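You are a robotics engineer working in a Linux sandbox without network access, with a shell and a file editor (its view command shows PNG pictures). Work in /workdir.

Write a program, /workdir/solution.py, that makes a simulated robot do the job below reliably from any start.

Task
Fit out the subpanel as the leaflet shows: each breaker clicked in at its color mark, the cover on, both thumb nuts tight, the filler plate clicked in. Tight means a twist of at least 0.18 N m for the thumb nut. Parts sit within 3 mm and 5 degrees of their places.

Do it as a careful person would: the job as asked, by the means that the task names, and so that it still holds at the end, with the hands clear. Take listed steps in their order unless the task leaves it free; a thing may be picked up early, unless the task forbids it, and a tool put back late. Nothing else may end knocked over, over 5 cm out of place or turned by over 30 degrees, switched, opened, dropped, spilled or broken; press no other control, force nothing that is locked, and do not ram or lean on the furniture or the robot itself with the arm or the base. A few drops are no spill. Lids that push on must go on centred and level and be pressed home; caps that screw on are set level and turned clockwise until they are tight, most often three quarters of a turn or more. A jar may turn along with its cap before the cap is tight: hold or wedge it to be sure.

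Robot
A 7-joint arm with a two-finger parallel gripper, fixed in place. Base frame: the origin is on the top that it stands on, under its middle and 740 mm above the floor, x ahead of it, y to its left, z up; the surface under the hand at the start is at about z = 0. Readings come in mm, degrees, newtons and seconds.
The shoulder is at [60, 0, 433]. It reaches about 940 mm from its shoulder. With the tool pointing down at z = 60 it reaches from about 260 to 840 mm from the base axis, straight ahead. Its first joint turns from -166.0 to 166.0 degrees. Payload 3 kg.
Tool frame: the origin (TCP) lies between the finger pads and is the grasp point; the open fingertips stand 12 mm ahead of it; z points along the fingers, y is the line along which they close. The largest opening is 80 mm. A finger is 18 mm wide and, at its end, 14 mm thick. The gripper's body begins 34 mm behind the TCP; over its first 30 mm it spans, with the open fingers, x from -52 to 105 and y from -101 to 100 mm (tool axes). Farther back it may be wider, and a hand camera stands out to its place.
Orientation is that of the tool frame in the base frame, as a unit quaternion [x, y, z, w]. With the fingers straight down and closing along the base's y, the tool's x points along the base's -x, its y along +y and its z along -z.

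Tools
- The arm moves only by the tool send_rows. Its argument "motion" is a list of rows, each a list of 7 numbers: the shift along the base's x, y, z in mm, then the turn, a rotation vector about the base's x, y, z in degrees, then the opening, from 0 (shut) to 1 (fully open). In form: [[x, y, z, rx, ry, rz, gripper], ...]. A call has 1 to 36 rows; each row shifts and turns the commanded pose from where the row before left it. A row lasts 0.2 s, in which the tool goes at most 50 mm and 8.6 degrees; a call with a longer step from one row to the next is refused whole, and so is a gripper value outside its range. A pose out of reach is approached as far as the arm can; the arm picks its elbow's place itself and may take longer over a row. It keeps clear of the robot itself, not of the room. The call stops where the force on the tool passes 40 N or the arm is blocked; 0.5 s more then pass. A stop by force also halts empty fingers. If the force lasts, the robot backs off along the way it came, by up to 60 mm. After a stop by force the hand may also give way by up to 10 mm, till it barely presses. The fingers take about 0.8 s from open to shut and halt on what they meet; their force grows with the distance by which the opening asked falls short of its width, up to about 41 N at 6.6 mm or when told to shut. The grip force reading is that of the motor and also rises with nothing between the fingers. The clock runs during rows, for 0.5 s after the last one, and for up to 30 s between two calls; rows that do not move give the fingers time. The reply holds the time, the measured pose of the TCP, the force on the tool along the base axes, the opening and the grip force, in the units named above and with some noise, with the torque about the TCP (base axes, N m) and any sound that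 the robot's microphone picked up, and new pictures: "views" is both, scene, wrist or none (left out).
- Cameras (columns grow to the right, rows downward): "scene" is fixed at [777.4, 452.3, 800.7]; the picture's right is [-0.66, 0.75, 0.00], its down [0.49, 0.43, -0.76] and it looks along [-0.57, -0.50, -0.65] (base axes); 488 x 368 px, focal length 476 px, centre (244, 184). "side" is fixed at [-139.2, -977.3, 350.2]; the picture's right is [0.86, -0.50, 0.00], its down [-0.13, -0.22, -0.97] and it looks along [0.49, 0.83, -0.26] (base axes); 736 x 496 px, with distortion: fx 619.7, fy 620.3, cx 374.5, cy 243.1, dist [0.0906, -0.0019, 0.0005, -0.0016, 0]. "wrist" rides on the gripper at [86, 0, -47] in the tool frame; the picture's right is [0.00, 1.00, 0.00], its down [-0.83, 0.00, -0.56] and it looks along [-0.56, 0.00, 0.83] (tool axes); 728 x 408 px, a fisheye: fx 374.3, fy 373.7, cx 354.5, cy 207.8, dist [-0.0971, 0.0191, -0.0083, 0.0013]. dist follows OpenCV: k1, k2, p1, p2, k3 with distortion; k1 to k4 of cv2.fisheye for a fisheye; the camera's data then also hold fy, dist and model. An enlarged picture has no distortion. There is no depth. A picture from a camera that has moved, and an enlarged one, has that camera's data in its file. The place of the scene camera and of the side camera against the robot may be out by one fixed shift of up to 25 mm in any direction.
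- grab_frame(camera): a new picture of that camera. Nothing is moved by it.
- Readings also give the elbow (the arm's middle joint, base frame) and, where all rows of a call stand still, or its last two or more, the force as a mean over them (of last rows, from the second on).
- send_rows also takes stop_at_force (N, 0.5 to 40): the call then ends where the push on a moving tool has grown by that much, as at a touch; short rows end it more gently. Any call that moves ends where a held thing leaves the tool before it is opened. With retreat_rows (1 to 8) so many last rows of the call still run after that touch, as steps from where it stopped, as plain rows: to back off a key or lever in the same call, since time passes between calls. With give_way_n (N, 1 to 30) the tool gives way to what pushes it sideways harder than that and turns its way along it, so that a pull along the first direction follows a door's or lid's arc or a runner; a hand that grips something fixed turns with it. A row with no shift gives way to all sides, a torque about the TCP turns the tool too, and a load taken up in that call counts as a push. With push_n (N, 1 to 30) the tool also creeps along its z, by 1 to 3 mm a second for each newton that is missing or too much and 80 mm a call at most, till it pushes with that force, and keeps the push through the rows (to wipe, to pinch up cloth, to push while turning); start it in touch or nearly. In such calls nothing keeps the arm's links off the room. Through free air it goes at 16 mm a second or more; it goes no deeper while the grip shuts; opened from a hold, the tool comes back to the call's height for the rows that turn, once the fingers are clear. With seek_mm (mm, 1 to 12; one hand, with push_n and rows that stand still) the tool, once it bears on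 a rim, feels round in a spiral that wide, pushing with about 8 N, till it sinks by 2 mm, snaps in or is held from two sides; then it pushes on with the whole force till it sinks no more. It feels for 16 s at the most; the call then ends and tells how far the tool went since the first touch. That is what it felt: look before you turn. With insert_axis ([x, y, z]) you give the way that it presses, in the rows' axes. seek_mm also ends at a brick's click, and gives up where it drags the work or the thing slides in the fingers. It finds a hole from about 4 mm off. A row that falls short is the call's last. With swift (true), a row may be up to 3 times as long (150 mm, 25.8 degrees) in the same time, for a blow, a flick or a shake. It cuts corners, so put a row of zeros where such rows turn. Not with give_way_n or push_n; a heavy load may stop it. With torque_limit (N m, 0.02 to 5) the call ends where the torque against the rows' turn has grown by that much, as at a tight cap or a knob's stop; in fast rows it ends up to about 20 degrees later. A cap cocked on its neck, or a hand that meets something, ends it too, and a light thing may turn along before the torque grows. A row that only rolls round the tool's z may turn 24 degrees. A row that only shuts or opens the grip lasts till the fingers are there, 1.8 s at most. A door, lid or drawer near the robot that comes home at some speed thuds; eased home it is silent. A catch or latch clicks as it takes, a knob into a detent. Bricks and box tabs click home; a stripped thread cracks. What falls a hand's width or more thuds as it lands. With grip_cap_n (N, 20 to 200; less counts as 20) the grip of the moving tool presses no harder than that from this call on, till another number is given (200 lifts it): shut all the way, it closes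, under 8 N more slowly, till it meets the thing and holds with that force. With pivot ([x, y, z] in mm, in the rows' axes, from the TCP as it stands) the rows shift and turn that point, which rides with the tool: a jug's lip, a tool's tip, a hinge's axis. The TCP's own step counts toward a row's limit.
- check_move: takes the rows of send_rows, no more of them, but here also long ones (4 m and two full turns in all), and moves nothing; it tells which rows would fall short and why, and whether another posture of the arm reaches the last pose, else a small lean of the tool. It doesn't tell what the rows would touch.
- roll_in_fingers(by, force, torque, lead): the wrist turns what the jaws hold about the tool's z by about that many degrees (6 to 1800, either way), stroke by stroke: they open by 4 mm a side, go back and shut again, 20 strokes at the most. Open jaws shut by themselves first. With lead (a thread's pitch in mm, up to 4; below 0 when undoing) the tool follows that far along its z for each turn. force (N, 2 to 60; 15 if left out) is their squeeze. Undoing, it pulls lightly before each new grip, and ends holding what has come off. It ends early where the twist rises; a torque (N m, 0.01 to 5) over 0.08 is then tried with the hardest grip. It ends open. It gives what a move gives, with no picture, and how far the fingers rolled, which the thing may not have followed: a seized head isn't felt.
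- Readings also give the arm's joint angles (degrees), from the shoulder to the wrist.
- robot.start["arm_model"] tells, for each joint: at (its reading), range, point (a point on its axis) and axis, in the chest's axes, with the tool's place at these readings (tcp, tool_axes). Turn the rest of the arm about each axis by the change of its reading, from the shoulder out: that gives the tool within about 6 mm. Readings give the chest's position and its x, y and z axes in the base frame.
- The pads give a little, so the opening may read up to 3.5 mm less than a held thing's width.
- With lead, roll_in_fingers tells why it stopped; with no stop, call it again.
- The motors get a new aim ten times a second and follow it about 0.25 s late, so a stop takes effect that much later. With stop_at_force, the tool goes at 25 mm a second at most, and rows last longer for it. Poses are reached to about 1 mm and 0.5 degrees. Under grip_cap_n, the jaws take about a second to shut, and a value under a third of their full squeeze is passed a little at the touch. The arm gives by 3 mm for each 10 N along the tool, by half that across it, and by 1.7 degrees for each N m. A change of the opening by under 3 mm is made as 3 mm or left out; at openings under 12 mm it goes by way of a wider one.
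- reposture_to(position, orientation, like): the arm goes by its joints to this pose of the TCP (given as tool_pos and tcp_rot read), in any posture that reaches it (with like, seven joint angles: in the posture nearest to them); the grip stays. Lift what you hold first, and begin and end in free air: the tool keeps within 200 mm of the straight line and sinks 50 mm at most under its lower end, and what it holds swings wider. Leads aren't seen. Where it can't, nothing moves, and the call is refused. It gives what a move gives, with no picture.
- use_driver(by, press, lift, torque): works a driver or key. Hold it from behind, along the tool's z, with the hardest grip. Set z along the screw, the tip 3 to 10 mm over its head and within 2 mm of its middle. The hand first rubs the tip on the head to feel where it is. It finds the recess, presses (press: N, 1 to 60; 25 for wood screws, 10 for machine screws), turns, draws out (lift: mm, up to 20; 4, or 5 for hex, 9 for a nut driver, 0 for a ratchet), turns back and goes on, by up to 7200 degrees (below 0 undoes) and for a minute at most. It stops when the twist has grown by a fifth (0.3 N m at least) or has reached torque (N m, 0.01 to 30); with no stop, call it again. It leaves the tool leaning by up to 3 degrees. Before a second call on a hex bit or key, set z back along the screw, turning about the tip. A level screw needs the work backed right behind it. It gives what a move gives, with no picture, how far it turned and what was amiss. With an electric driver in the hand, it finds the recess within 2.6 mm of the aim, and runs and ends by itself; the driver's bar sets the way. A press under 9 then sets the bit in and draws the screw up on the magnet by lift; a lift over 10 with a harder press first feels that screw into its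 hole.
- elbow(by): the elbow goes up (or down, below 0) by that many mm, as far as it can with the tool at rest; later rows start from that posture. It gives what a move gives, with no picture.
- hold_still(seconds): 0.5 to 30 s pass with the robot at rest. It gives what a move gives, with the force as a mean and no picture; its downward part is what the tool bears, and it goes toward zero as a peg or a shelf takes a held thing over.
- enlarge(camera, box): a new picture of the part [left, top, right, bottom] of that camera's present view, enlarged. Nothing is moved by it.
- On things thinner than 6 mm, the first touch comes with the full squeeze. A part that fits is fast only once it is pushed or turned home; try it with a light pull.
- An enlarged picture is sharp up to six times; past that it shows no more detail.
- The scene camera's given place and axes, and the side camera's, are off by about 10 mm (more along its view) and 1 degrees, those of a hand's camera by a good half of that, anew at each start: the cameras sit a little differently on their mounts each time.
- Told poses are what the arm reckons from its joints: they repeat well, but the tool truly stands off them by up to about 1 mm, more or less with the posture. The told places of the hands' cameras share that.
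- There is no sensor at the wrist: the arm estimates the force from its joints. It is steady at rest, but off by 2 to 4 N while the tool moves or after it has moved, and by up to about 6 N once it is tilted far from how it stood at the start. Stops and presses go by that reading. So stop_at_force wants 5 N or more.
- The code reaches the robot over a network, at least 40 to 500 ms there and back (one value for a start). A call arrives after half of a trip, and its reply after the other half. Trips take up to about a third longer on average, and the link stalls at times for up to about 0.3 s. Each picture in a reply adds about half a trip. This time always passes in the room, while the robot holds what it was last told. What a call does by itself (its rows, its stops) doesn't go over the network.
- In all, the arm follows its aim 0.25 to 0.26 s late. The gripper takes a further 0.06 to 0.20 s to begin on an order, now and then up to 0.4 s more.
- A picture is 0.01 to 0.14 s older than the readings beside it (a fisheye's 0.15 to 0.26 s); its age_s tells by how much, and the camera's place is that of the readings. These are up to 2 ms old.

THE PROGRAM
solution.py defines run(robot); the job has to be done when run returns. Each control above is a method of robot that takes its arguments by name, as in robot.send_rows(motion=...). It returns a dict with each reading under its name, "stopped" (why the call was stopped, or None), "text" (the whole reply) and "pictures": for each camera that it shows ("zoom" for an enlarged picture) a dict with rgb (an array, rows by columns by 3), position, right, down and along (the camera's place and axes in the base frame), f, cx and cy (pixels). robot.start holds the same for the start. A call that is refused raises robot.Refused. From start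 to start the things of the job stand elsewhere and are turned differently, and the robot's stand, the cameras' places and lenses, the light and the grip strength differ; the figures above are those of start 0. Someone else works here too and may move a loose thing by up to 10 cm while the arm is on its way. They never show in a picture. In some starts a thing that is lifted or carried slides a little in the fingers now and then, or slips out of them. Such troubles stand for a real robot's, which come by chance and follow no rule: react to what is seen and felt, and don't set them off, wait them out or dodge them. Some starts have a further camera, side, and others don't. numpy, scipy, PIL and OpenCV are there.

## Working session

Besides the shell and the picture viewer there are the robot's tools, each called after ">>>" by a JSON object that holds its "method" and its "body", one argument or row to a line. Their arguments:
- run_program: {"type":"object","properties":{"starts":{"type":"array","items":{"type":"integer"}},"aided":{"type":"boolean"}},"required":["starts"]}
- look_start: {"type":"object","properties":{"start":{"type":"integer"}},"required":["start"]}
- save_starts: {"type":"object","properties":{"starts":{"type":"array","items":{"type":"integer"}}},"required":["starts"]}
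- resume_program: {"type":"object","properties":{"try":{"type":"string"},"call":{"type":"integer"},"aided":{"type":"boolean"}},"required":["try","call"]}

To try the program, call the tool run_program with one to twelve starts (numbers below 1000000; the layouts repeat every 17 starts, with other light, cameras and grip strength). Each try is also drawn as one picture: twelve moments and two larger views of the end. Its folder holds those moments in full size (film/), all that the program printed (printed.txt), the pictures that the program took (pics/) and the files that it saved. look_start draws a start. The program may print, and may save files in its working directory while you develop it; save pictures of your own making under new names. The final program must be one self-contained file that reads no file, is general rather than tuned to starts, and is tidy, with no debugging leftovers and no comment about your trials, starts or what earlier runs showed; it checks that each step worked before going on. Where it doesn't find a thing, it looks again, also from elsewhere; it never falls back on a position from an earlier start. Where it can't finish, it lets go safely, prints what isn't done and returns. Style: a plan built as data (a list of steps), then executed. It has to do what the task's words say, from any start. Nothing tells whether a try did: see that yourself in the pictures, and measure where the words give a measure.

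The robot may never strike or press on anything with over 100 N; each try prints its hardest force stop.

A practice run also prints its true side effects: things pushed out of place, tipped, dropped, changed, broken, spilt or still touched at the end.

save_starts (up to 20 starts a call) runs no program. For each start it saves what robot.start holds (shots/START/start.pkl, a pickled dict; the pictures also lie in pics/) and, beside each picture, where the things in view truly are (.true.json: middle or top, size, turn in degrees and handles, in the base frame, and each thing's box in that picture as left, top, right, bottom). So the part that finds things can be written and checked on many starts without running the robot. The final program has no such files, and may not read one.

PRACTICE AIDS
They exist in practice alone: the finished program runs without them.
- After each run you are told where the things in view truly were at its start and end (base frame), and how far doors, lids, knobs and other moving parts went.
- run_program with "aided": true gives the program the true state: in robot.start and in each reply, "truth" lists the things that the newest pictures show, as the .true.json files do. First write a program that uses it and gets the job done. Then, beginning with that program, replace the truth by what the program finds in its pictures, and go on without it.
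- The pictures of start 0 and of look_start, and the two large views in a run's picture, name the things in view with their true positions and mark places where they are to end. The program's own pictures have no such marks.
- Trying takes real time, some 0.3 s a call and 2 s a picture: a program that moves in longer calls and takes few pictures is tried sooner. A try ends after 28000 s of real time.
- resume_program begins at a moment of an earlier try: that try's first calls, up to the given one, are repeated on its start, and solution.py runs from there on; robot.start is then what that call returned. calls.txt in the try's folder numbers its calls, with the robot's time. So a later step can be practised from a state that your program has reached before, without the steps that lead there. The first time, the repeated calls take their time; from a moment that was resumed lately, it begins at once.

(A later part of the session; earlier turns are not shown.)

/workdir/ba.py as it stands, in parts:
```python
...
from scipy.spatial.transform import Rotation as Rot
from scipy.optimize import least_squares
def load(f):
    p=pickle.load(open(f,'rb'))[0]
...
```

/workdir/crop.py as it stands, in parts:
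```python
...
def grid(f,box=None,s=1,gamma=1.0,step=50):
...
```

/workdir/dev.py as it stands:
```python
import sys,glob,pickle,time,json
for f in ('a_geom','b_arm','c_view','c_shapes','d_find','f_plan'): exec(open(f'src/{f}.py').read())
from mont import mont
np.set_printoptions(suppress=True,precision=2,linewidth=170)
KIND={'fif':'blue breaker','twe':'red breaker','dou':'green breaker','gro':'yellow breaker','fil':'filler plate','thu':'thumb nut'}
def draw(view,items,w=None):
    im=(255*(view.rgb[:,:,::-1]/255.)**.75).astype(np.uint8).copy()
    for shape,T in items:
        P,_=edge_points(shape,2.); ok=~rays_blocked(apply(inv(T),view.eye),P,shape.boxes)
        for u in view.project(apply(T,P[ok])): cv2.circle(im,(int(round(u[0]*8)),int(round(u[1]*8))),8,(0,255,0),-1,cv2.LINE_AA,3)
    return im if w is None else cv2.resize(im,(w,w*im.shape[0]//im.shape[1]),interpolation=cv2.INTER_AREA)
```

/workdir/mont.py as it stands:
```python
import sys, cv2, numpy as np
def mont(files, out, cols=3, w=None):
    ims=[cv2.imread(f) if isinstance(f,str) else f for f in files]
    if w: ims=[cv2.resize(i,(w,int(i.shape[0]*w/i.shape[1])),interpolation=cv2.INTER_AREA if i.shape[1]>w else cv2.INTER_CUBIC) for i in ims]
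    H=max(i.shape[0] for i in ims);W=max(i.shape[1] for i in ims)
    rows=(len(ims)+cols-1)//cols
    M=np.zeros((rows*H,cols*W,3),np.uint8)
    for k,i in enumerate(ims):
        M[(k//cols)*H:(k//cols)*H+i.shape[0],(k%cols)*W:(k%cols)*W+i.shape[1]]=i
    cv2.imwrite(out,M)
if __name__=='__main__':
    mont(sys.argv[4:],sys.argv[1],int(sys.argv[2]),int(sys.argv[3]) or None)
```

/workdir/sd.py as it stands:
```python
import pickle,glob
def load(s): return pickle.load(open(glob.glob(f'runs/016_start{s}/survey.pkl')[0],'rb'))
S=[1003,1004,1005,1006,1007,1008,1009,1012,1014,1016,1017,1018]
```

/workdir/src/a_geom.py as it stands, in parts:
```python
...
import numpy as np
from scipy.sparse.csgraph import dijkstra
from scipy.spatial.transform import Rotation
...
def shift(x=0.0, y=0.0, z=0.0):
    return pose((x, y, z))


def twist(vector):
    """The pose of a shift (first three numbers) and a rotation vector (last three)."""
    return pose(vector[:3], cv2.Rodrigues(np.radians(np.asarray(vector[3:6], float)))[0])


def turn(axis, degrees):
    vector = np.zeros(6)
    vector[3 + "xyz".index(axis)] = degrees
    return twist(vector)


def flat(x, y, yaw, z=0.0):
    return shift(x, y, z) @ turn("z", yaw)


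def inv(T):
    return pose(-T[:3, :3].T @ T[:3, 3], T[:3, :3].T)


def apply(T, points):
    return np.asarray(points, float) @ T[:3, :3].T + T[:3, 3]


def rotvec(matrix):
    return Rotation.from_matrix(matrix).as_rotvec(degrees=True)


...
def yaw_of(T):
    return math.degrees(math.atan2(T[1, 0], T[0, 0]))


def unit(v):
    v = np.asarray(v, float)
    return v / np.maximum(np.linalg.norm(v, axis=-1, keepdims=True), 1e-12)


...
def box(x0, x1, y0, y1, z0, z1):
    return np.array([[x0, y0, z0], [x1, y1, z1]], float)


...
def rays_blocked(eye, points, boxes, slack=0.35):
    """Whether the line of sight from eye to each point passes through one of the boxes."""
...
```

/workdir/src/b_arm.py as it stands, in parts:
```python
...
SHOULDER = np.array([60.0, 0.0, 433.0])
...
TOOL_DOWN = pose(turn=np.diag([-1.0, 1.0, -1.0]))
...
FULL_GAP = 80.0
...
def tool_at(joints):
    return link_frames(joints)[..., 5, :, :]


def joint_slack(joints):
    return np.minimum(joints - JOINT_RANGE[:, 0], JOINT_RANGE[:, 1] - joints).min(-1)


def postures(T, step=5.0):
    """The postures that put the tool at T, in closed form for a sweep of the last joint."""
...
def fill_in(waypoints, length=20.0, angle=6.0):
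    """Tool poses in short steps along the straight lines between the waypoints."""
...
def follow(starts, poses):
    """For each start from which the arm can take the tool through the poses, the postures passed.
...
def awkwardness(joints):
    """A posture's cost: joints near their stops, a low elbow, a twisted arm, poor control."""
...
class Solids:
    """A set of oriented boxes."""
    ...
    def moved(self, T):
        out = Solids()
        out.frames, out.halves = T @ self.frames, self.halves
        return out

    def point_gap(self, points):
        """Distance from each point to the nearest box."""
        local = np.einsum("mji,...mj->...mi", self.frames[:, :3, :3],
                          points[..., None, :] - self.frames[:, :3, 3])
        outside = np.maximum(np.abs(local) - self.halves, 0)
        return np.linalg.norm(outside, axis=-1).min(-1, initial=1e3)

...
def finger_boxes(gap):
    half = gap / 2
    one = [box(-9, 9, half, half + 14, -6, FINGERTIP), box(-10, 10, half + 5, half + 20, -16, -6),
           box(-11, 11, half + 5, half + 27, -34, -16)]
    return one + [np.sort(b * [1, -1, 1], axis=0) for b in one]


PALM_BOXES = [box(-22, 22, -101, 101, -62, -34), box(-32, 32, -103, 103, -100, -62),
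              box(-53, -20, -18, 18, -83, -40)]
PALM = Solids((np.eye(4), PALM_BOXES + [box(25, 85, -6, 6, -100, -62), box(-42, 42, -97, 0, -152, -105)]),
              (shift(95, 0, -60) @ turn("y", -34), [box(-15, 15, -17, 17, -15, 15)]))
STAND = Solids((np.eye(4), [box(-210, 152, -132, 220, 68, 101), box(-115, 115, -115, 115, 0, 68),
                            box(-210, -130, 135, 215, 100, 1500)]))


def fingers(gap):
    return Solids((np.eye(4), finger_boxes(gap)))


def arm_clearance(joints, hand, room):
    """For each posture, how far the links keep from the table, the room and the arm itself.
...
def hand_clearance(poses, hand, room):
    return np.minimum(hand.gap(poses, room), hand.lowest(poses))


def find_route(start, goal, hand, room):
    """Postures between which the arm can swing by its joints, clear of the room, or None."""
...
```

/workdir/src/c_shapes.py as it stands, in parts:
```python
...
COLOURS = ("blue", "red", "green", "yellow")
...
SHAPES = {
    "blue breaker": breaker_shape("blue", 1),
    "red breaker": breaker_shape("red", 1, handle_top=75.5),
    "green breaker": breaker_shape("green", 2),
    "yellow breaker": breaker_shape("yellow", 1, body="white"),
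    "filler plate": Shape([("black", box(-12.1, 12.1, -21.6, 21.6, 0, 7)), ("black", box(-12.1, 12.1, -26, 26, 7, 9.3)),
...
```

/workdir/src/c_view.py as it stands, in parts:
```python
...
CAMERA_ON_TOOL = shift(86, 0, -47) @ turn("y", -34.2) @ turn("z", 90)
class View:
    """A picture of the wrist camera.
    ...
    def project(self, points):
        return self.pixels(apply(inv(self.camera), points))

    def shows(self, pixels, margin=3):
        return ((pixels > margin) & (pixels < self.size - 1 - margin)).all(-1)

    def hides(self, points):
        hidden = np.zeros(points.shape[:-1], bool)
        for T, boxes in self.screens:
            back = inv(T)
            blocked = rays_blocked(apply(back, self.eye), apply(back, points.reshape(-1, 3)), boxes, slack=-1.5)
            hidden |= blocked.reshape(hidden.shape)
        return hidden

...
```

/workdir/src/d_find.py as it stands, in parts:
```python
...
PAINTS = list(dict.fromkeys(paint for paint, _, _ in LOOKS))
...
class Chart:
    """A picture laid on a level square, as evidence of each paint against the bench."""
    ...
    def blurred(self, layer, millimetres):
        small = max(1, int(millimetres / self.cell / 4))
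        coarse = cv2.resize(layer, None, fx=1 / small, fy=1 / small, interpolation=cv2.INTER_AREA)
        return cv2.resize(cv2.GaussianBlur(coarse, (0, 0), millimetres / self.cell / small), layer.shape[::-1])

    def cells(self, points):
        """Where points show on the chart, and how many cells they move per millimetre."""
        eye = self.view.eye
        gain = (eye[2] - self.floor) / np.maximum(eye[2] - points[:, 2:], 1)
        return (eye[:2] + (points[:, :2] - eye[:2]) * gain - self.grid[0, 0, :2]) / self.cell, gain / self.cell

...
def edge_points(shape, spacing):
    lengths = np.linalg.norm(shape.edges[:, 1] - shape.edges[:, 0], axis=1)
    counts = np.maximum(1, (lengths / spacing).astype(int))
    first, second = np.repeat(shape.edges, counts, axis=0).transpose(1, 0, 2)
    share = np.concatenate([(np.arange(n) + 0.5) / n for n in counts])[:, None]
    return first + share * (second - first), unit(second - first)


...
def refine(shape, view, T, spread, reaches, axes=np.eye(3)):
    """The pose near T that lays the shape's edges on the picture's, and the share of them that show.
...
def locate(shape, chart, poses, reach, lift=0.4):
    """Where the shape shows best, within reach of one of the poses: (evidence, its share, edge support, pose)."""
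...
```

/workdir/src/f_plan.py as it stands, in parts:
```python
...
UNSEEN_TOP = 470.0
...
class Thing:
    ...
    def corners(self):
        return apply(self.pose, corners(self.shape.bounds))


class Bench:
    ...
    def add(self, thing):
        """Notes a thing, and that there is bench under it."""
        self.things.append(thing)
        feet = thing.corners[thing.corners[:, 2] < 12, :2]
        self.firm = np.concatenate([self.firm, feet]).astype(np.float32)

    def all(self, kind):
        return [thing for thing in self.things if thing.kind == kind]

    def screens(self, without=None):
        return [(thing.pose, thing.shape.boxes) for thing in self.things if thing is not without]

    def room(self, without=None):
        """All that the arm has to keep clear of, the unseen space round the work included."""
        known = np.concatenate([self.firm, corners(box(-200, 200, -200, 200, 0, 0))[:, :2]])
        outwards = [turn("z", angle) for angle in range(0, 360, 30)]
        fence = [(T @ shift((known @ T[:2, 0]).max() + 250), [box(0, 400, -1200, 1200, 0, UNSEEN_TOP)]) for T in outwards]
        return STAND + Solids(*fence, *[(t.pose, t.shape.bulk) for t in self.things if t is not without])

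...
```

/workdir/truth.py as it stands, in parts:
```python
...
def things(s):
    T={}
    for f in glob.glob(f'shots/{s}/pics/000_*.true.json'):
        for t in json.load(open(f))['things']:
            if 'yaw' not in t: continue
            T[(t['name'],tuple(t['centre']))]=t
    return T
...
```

View /workdir/v/leaf.png

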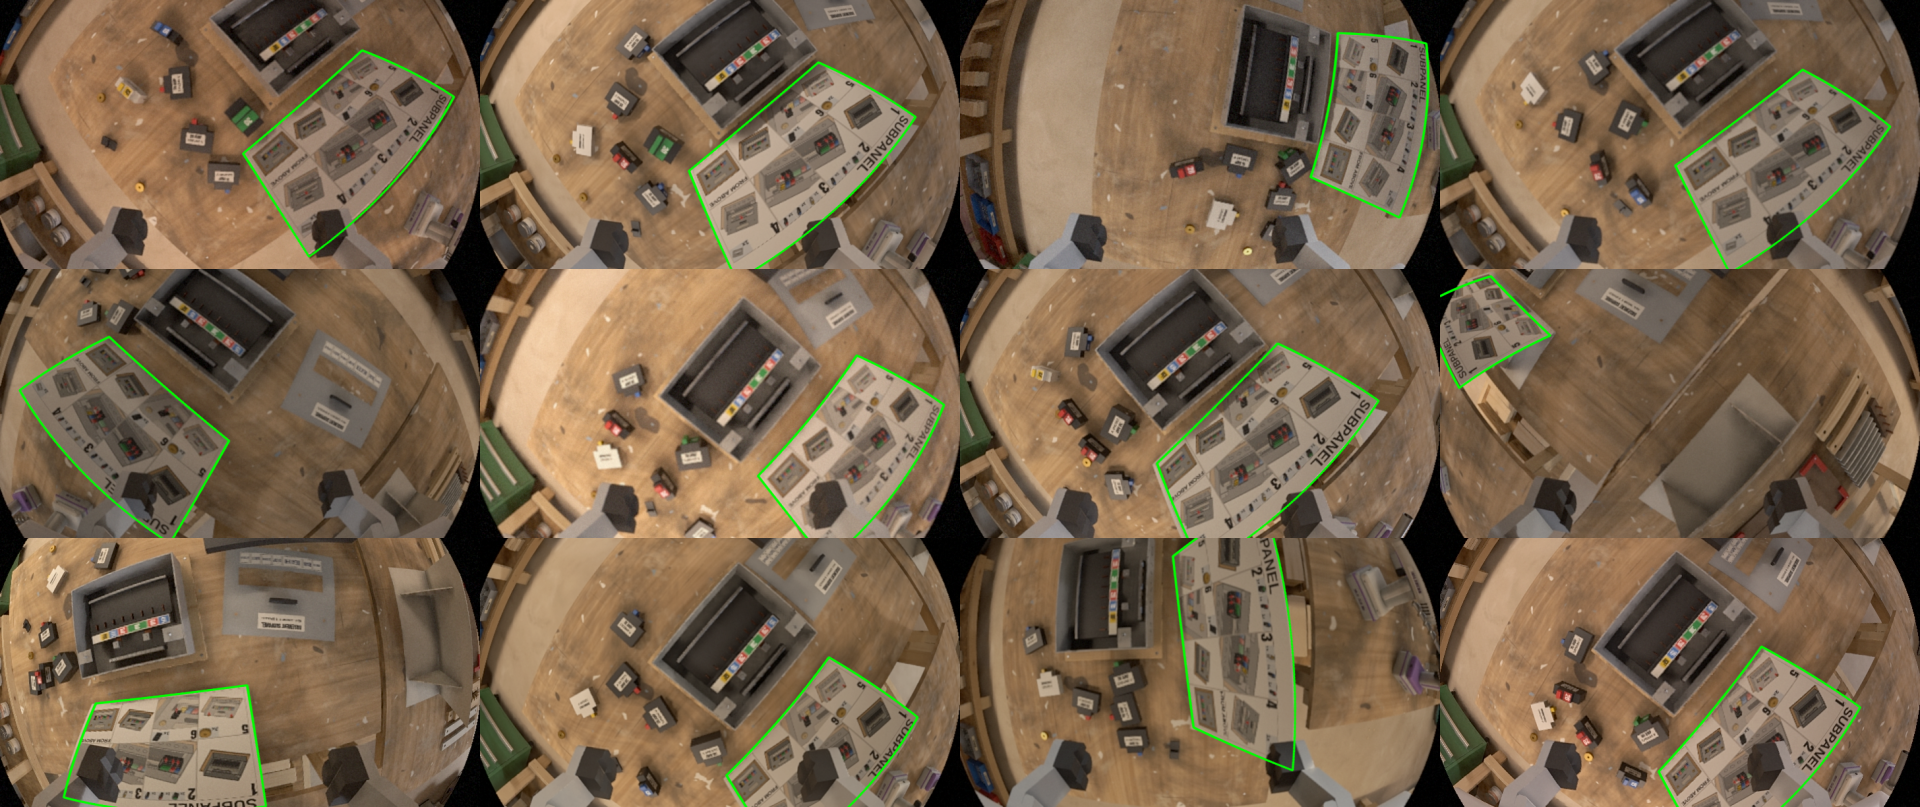

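```bash
cd /workdir && python - <<'EOF'
p='/workdir/src/b_arm.py'; s=open(p).read()
s=s.replace('''STAND = Solids((np.eye(4), [box(-210, 152, -132, 220, 68, 101), box(-115, 115, -115, 115, 0, 68),
                            box(-210, -130, 135, 215, 100, 1500)]))
''','''STAND_BOXES = [box(-210, 152, -132, 220, 68, 101), box(-115, 115, -115, 115, 0, 68), box(-210, -130, 135, 215, 100, 1500)]
STAND = Solids((np.eye(4), STAND_BOXES))
TRUNK_BOX = box(-100, 130, -70, 70, 100, 400)
''')
open(p,'w').write(s)
p='/workdir/src/f_plan.py'; s=open(p).read()
s=s.replace('''        return [(thing.pose, thing.shape.boxes) for thing in self.things if thing is not without]
''','''        return [(np.eye(4), [*STAND_BOXES, TRUNK_BOX]),
                *[(thing.pose, thing.shape.boxes) for thing in self.things if thing is not without]]
''')
s=s.replace('''        fence = [(T @ shift((known @ T[:2, 0]).max() + 250), [box(0, 400, -1200, 1200, 0, UNSEEN_TOP)]) for T in outwards]
''','''        margin = 250 if self.all("leaflet") else -50
        wall = [box(0, 900, -1200, 1200, 0, UNSEEN_TOP)]
        fence = [(T @ shift(max(200, (known @ T[:2, 0]).max() + margin) if margin > 0 else 200), wall) for T in outwards]
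''').replace('''        margin = 250 if self.all("leaflet") else -50
''','').replace('''shift(max(200, (known @ T[:2, 0]).max() + margin) if margin > 0 else 200)''','''shift((known @ T[:2, 0]).max() + 250 if self.all("leaflet") else 200)''')
open(p,'w').write(s)
EOF
cat > src/e_hand.py <<'EOF'


# --------------------------------------------------------------------------
# The hand: moving, gripping, looking
# --------------------------------------------------------------------------

class Trouble(Exception):
    """Something did not go as planned."""


class Hand:
    def __init__(self, robot):
        self.robot = robot
        self.reply = robot.start
        self.aim = self.pose
        self.opening = min(1.0, self.gap / FULL_GAP)
        self.mount = np.eye(4)
        self.lens = None
        self.sounds = ""

    @property
    def pose(self):
        return pose(self.reply["tool_pos"], Rotation.from_quat(self.reply["tcp_rot"]).as_matrix())

    @property
    def joints(self):
        return np.array(self.reply["joint angles"], float)

    @property
    def gap(self):
        return self.reply["finger_gap"]

    @property
    def force(self):
        return np.array(self.reply.get("mean force", self.reply["force"]), float)

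    def call(self, control, **arguments):
        try:
            reply = getattr(self.robot, control)(**arguments)
        except self.robot.Refused as refusal:
            raise Trouble(f"{control} was refused: {refusal}") from None
        if "tool_pos" in reply:
            self.reply = reply
        self.sounds += " ".join(line for line in reply["text"].splitlines() if line.startswith("heard"))
        return reply

    def rows(self, poses):
        return [[*(B[:3, 3] - A[:3, 3]).tolist(), *rotvec(B[:3, :3] @ A[:3, :3].T).tolist(), self.opening]
                for A, B in zip(poses, poses[1:])]

    def can_pass(self, waypoints):
        return not self.call("check_move", motion=self.rows([self.aim, *waypoints])).get("would fall short")

    def move(self, *waypoints, step=40.0, rest=0, **options):
        """Takes the tool through the waypoints, step mm a row; tells whether it got there."""
        rows = self.rows(fill_in([self.aim, *waypoints], step, 8.0)) if waypoints else []
        rows += [[0.0] * 6 + [self.opening]] * rest
        for first in range(0, len(rows), 36):
            reply = self.call("send_rows", motion=rows[first:first + 36], **options)
            if reply["stopped"] or "out of reach" in reply["text"]:
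                self.aim = self.pose
                return False
        if "push_n" in options:
            self.aim = self.pose
        elif waypoints:
            self.aim = waypoints[-1]
        return True

    def go(self, *waypoints, **options):
        if not self.move(*waypoints, **options):
            raise Trouble(f"the arm did not get there: {self.reply['stopped'] or 'out of reach'}")

    def creep(self, *waypoints):
        """Moves slowly, and gives up at a touch."""
        self.go(*waypoints, step=20, stop_at_force=8)

    def settle(self):
        """Lets the arm come to rest, and reckons further moves from where it truly is."""
        self.move(rest=2)
        self.aim = self.pose

    def jaws(self, width):
        if abs(width - self.opening * FULL_GAP) > 0.1:
            self.opening = width / FULL_GAP
            self.move(rest=1)

    def reposture(self, joints, splits=2):
        T = tool_at(joints)
        try:
            self.call("reposture_to", position=T[:3, 3].tolist(), like=joints.tolist(),
                      orientation=Rotation.from_matrix(T[:3, :3]).as_quat().tolist())
        except Trouble:
            if not splits:
                raise
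            self.reposture((self.joints + joints) / 2, splits - 1)
            self.reposture(joints, splits - 1)
        self.aim = self.pose if self.reply["stopped"] else T
        if self.reply["stopped"]:
            raise Trouble(f"the arm was stopped: {self.reply['stopped']}")

    def swing(self, joints, room):
        """Takes the empty hand to a posture, round the things in the room."""
        if np.abs(joints - self.joints).max() < 0.5:
            return
        route = find_route(self.joints, joints, PALM + fingers(self.opening * FULL_GAP), room)
        if route is None:
            raise Trouble("the arm finds no way round the things")
        for posture in route:
            self.reposture(posture)
        self.move(rest=1)

    def look(self, screens, points=None):
        """The whole picture, or the part of it round the points enlarged."""
        screens = [*screens, (self.pose, finger_boxes(self.gap) + PALM_BOXES)]
        if points is None:
            self.lens = View(self.call("grab_frame", camera="wrist")["pictures"]["wrist"], self.mount, screens)
            return self.lens
        pixels = self.lens.pixels(apply(inv(self.pose @ CAMERA_ON_TOOL @ self.mount), points))
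        low, high = pixels.min(0), pixels.max(0)
        half = np.minimum(max((high - low).max() / 2, 45), self.lens.size / 2)
        middle = np.clip((low + high) / 2, half, self.lens.size - half)
        frame = np.r_[middle - half, middle + half].round().astype(int).tolist()
        return View(self.call("enlarge", camera="wrist", box=frame)["pictures"]["zoom"], self.mount, screens)
EOF
cat > src/g_look.py <<'EOF'


# --------------------------------------------------------------------------
# Looking the bench over
# --------------------------------------------------------------------------

PARTS = {"blue breaker": 2, "red breaker": 2, "green breaker": 1, "yellow breaker": 1, "thumb nut": 2, "filler plate": 1}
# Rounds of places for the camera: reach from the shoulder, height, and bearings from the likeliest one.
OVERLOOKS = ((500, 620, (0, 38, -38, 76, -76, 114, -114, 152, -152)),
             (660, 550, (0, 25, -25, 50, -50, 75, -75)),
             (360, 560, (15, -25, 55, -65, 95, -105)))


def bearing_of(point):
    return math.degrees(math.atan2(point[1] - SHOULDER[1], point[0] - SHOULDER[0]))


def blobs(chart):
    """Points where something small stands out from the bench, the clearest first."""
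    layer = dict(zip(PAINTS, np.maximum(chart.evidence, 0)))
    bare = (chart.seen & (np.abs(chart.tones[..., 1:]).max(-1) < 0.14)).astype(np.float32)
    solid = np.max([layer[paint] for paint in ("black", "white", *COLOURS)], axis=0)
    found = []
    for strength, size in ((solid, 13), (np.maximum(layer["brass"], layer["yellow"]), 6)):
        score = chart.blurred(strength, size) - chart.blurred(strength, 4 * size)
        score *= np.minimum(1, 2.2 * chart.blurred(bare, 3.5 * size) / (chart.blurred(np.float32(chart.seen), 3.5 * size) + 0.01))
        width = int(4 * size / chart.cell) | 1
        peaks = (score == cv2.dilate(score, np.ones((width, width)))) & (score > 0.13) & chart.seen
        found += zip(score[peaks], chart.grid[peaks])
    return [point for _, point in sorted(found, key=lambda entry: -entry[0])]


def shows_colour(thing, chart):
    """Whether a breaker's handle and mark show in its own colour."""
    shape = thing.shape
    coloured = np.isin(shape.paints, COLOURS)
    if not coloured.any():
        return True
    eye = apply(inv(thing.pose), chart.view.eye)
    spots = shape.spots[coloured & ((shape.normals * (eye - shape.spots)).sum(1) > 0)]
    spots = spots[~rays_blocked(eye, spots, shape.boxes)]
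    rows, columns = np.clip(chart.cells(apply(thing.pose, spots))[0] + 0.5, 0, len(chart.grid) - 1).astype(int).T
    votes = {paint: (chart.evidence[PAINTS.index(paint), rows, columns] > 0.3).sum() for paint in COLOURS}
    own = votes.pop(shape.paints[coloured][0])
    return own > max(0.15 * len(spots), *votes.values())


def identify(view, point):
    """The part that stands near the point, if any."""
    chart, found = Chart(view, point, 110, 1.5), []
    for kind in PARTS:
        shape = SHAPES[kind]
        poses = [flat(*point[:2], yaw) @ rest for rest in shape.rests for yaw in ([0] if shape.round else range(0, 360, 15))]
        evidence, share, support, T = locate(shape, chart, poses, 18 if shape.round else 40)
        thing = Thing(kind, T)
        if share > 0.3 and support > 0.2 and share * support > 0.1 and shows_colour(thing, chart):
            found.append((evidence * support, thing))
    return max(found, key=lambda entry: entry[0], default=(0, None))[1]


def align(mount, panel, sightings):
    """The camera's mount and the panel's pose that agree best with sightings (view, model points, pixels)."""
    def solution(x):
        return twist(x[:6]), flat(*panel[:2, 3], yaw_of(panel)) @ twist(x[6:])

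    def misfit(x):
        camera, T = solution(x)
        misses = [(view.pixels(apply(inv(view.told @ camera) @ T, points)) - pixels).ravel() * 6 / math.sqrt(len(points))
                  for view, points, pixels in sightings]
        return np.concatenate([*misses, x / [6, 6, 6, 0.6, 0.6, 0.6, 30, 30, 0.5, 0.05, 0.05, 5]])

    return solution(least_squares(misfit, np.r_[mount[:3, 3], rotvec(mount[:3, :3]), np.zeros(6)], loss="soft_l1").x)


class Lookout:
    """Keeps the notes of the bench true to what the wrist camera sees."""

    def __init__(self, hand, bench):
        self.hand, self.bench = hand, bench

    @property
    def panel(self):
        return self.bench.all("panel")[0]

    def look(self, points=None, without=None):
        return self.hand.look(self.bench.screens(without), points)

    def stand_at(self, *poses):
        """Brings the tool to the first pose in a posture from which it can pass the others; tells whether it could."""
        room = self.bench.room()
        paths = follow(postures(poses[0]), fill_in(poses))
        paths = [path for path in paths if arm_clearance(path, PALM, room).min() > 22 and joint_slack(path).min() > 2]
        if not paths or hand_clearance(fill_in(poses), PALM + fingers(0), room).min() < 20:
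            return False
        best = min(paths, key=lambda path: awkwardness(path).max() + np.abs(path[0] - self.hand.joints).max() / 25)
        self.hand.swing(best[0], room)
        return True

    def overlooks(self, near):
        """Pictures from above, of the place near the point first."""
        self.hand.jaws(0)
        first = np.clip(bearing_of(near), -85, 85)
        for reach, height, offsets in OVERLOOKS:
            for bearing in (first + offset for offset in offsets if abs(first + offset) < 105):
                camera = shift(*SHOULDER[:2]) @ turn("z", bearing) @ shift(reach, 0, height) @ TOOL_DOWN @ turn("z", 90)
                if self.stand_at(camera @ inv(CAMERA_ON_TOOL)):
                    yield self.look()

    def find_large(self, kind, near, poses=None):
        """Finds the panel, the leaflet or the cover: near one of the poses, or else anywhere."""
        shape = SHAPES[kind]
        for view in self.overlooks(near):
            chart = Chart(view, view.eye, 720, 4.0)
            anywhere = [flat(*view.eye[:2], yaw) for yaw in range(0, 360, 12)]
            _, share, support, T = locate(shape, chart, poses or anywhere, 170 if poses else 400, lift=5)
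            if share > 0.4 and support > 0.25 and share * support > 0.15:
                thing = Thing(kind, T)
                self.bench.add(thing)
                return thing, view
        raise Trouble(f"the {kind} is nowhere to be seen")

    def missing(self, kinds):
        return [kind for kind in kinds if len(self.bench.all(kind)) < PARTS[kind]]

    def find_parts(self, kinds, near):
        """Looks until none of the parts of these kinds is missing."""
        for view in self.overlooks(near):
            points = [point for point in blobs(Chart(view, view.eye, 620, 3.5, floor=12))
                      if np.linalg.norm((point - SHOULDER)[:2]) < 930 and np.linalg.norm(point - self.panel.middle) < 800
                      and np.linalg.norm((point - view.eye)[:2]) < 480]
            for point in points[:14]:
                if Solids(*self.bench.screens()).point_gap(point) > 14:
                    thing = identify(self.look(point + corners(box(-70, 70, -70, 70, 0, 0))), point)
                    if thing:
                        self.note(thing)
                if not self.missing(kinds):
                    return

    def note(self, found):
        """Notes a part as newly found or, with all of its kind known, as moved."""
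        if Solids(*self.bench.screens()).point_gap(found.middle) < 5:
            return
        if not self.missing([found.kind]):
            others = [thing for thing in self.bench.all(found.kind)
                      if not thing.fitted and np.linalg.norm(thing.middle - found.middle) < 150]
            if not others:
                return
            self.bench.things.remove(min(others, key=lambda thing: np.linalg.norm(thing.middle - found.middle)))
        self.bench.add(found)

    def seek(self, kind, near):
        if kind == "cover":
            self.find_large(kind, near)
        else:
            self.find_parts([kind], near)

    def calibrate(self, first_view):
        """Learns how the camera sits on the hand from pictures of the panel, taken with the hand rolled round."""
        hand, panel, views = self.hand, self.panel, [first_view]
        points = edge_points(panel.shape, 12)[0]

        def sighting(view, doubt):
            view.camera = view.told @ hand.mount
            T = panel.pose
            if doubt > 6:
                T = locate(panel.shape, Chart(view, panel.middle, 400, 3.0), [T], doubt, lift=6)[3]
            T, _ = refine(panel.shape, view, T, [4, 4, 4, 1, 1, 1], (4, 2.5, 1.5, 1) if doubt > 2 else (1.5, 1))
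            shown = points[view.shows(view.project(apply(T, points))) & ~view.hides(apply(T, points))]
            return view, shown, view.project(apply(T, shown))

        sightings = [sighting(first_view, 20)]
        outward = unit(panel.pose[:2, 3] - SHOULDER[:2])
        spot = panel.pose[:2, 3] + outward * max(0, 345 - np.linalg.norm(panel.pose[:2, 3] - SHOULDER[:2]))
        for height, doubt, rolls in ((400, 20, (-90, 90)), (205, 4, (135, 45, -45, -135))):
            ways = ([flat(*spot, bearing_of(spot) + start + roll, height) @ TOOL_DOWN
                     for roll in np.linspace(rolls[0], rolls[-1], 7)] for start in (0, 45, -45, 90, -90, 180))
            way = next((way for way in ways if self.stand_at(*way)), None)
            if way is None:
                raise Trouble("the camera cannot be brought over the panel")
            stride = 6 // (len(rolls) - 1)
            for k in range(0, 7, stride):
                hand.go(*way[max(0, k - stride + 1):k + 1], rest=2)
                views.append(self.look(without=panel))
                sightings.append(sighting(views[-1], doubt))
                hand.mount, panel.pose = align(hand.mount, panel.pose, sightings)
        hand.mount, panel.pose = align(hand.mount, panel.pose, [sighting(view, 1) for view in views])

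    def survey(self):
        hand = self.hand
        hand.go(shift(z=max(0, UNSEEN_TOP + 60 - hand.aim[2, 3])) @ hand.aim)
        panel, view = self.find_large("panel", hand.aim[:3, 3] + [400, 0, 0])
        behind = [panel.pose @ flat(0, 265, yaw) @ SHAPES["leaflet"].rests[0] for yaw in (-4, 4)]
        leaflet, leaflet_view = self.find_large("leaflet", behind[0][:3, 3], behind)
        self.calibrate(view)
        leaflet_view.camera = leaflet_view.told @ hand.mount
        leaflet.pose = locate(leaflet.shape, Chart(leaflet_view, leaflet.middle, 600, 4.0), [leaflet.pose], 30, lift=2)[3]
        self.find_large("cover", apply(panel.pose, [-250, 0, 0]))
        self.find_parts(PARTS, apply(panel.pose, [350, 0, 0]))

    def confirm(self, thing):
        """Measures a thing anew from close by; tells whether it is still about where it was."""
        shape = thing.shape
        size = np.ptp(shape.bounds, axis=0).max()
        view = self.look(apply(thing.pose, corners(shape.bounds + [[-14], [14]])), without=thing)
        chart = Chart(view, thing.middle, size + 70, size / 110 + 0.5)
        _, share, support, T = locate(shape, chart, [thing.pose], 10)
        if support < 0.22 or share < 0.2:
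            return False
        thing.pose = T
        return True

    def hold_of(self, thing, hold):
        """How the fingers hold a thing that may have slid between them."""
        tool = self.hand.pose
        T = tool @ inv(hold)
        view = self.hand.look([], apply(T, corners(thing.shape.bounds + [[-8], [8]])))
        T, support = refine(thing.shape, view, T, [2, 0.4, 2, 0.7, 4, 0.7], (3, 1.6, 0.9, 0.6), tool[:3, :3])
        return inv(T) @ tool, support
EOF
python - <<'EOF'
p='/workdir/src/a_geom.py'; s=open(p).read()
s=s.replace("from scipy.sparse","from scipy.optimize import least_squares\nfrom scipy.sparse")
open(p,'w').write(s)
p='/workdir/dev.py'; s=open(p).read()
s=s.replace("'d_find','f_plan'","'d_find','e_hand','f_plan','g_look'")
open(p,'w').write(s)
EOF
cat > t14.py <<'EOF'
exec(open('dev.py').read())
from sd import *
L=pickle.load(open('layouts.pkl','rb'))
tot=0;miss=0;fa=0
for s in S:
    b=Bench()
    for k,T in L[s%17]:
        if k not in PARTS: b.add(Thing(k,T))
    parts=[Thing(k,T) for k,T in L[s%17] if k in PARTS]; pm=b.all('panel')[0].middle; o=''
    for a,t,p,_,tool in load(s):
        if t is not None: continue
        v=View(p,np.eye(4),b.screens()+[(tool,finger_boxes(80)+PALM_BOXES)])
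        pts=[q for q in blobs(Chart(v,v.eye,620,3.5,floor=12)) if np.linalg.norm((q-SHOULDER)[:2])<930 and np.linalg.norm(q-pm)<800 and np.linalg.norm((q-v.eye)[:2])<480 and Solids(*b.screens()).point_gap(q)>14]
        vis=[th for th in parts if np.linalg.norm((th.middle-v.eye)[:2])<440 and v.shows(v.project(th.middle),12) and not v.hides(th.middle[None])[0]]
        tag=''.join(next((th.kind[0] for th in parts if np.linalg.norm((th.middle-q)[:2])<(25 if th.shape.round else 50)),'.') for q in pts)
        m=''.join(th.kind[0] for th in vis if not any(np.linalg.norm((th.middle-q)[:2])<(25 if th.shape.round else 50) for q in pts))
        o+=f' | {tag} -{m}'; tot+=len(vis); miss+=len(m); fa+=tag.count('.')
    print(s%17,o)
print(tot,miss,fa)
EOF
python t14.py
```

```text
0  | ttyrrgbbfy...t.t..g - | ttgrbyrybfy.t..gtr - | rbgr...............g. - | ....................................... - | ............. -
1  | ttybrgbry.t.gyy - | ttyrgbbrfy.......g..yt - | .g........................g. - | ..................... - | .......... -
2  | ttybrgrbyt..yy. - | ybrgyr...y.y - | ....................................... - | ..................... - | ............ -
3  | tybgrtbr..yf.yty - | tyrbgbr.fy.yy - | .bg.................g. - | .......................... - | ....... -
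4  | ttyrrbg.fy...yy.yyrt - | tt.yrrbbg....yf.t........yty.r.y.r - | tyrrgby.bf......y..yr.rb.r - | r.g.r........... - | ................... -
5  | bg...................... - | bybgrryf.f.yy. - | bygyrrtt.y. - | b.. - | ............ -
6  | ttbgybrrfy..... - | tb.ybgrrty... - | ................................... - | .................. - | ........... -
9  | ttbygbryftgr..tyy - | bbrg..rf.....rg. - | .................................. - | ................ - | ......... -
11  | b.............g........... - | ytbrgbr.......y.y.yy - | tybrgfyty..y. - | tybyt.. - | ................ -
13  | b................................ - | ybrrgby...y..r - | ttybrrgy.t.yy - | br - | .............. -
14  | yb..............y.y - | ttbyr.gbyrf......yty. - | ybrbg.rf....y............... - | ......................... - | ............... -
15  | ................................. -g | tbygrybrb..... - | tbygfryr...b..yy. - | b..... - | .... -
193 1 772
```

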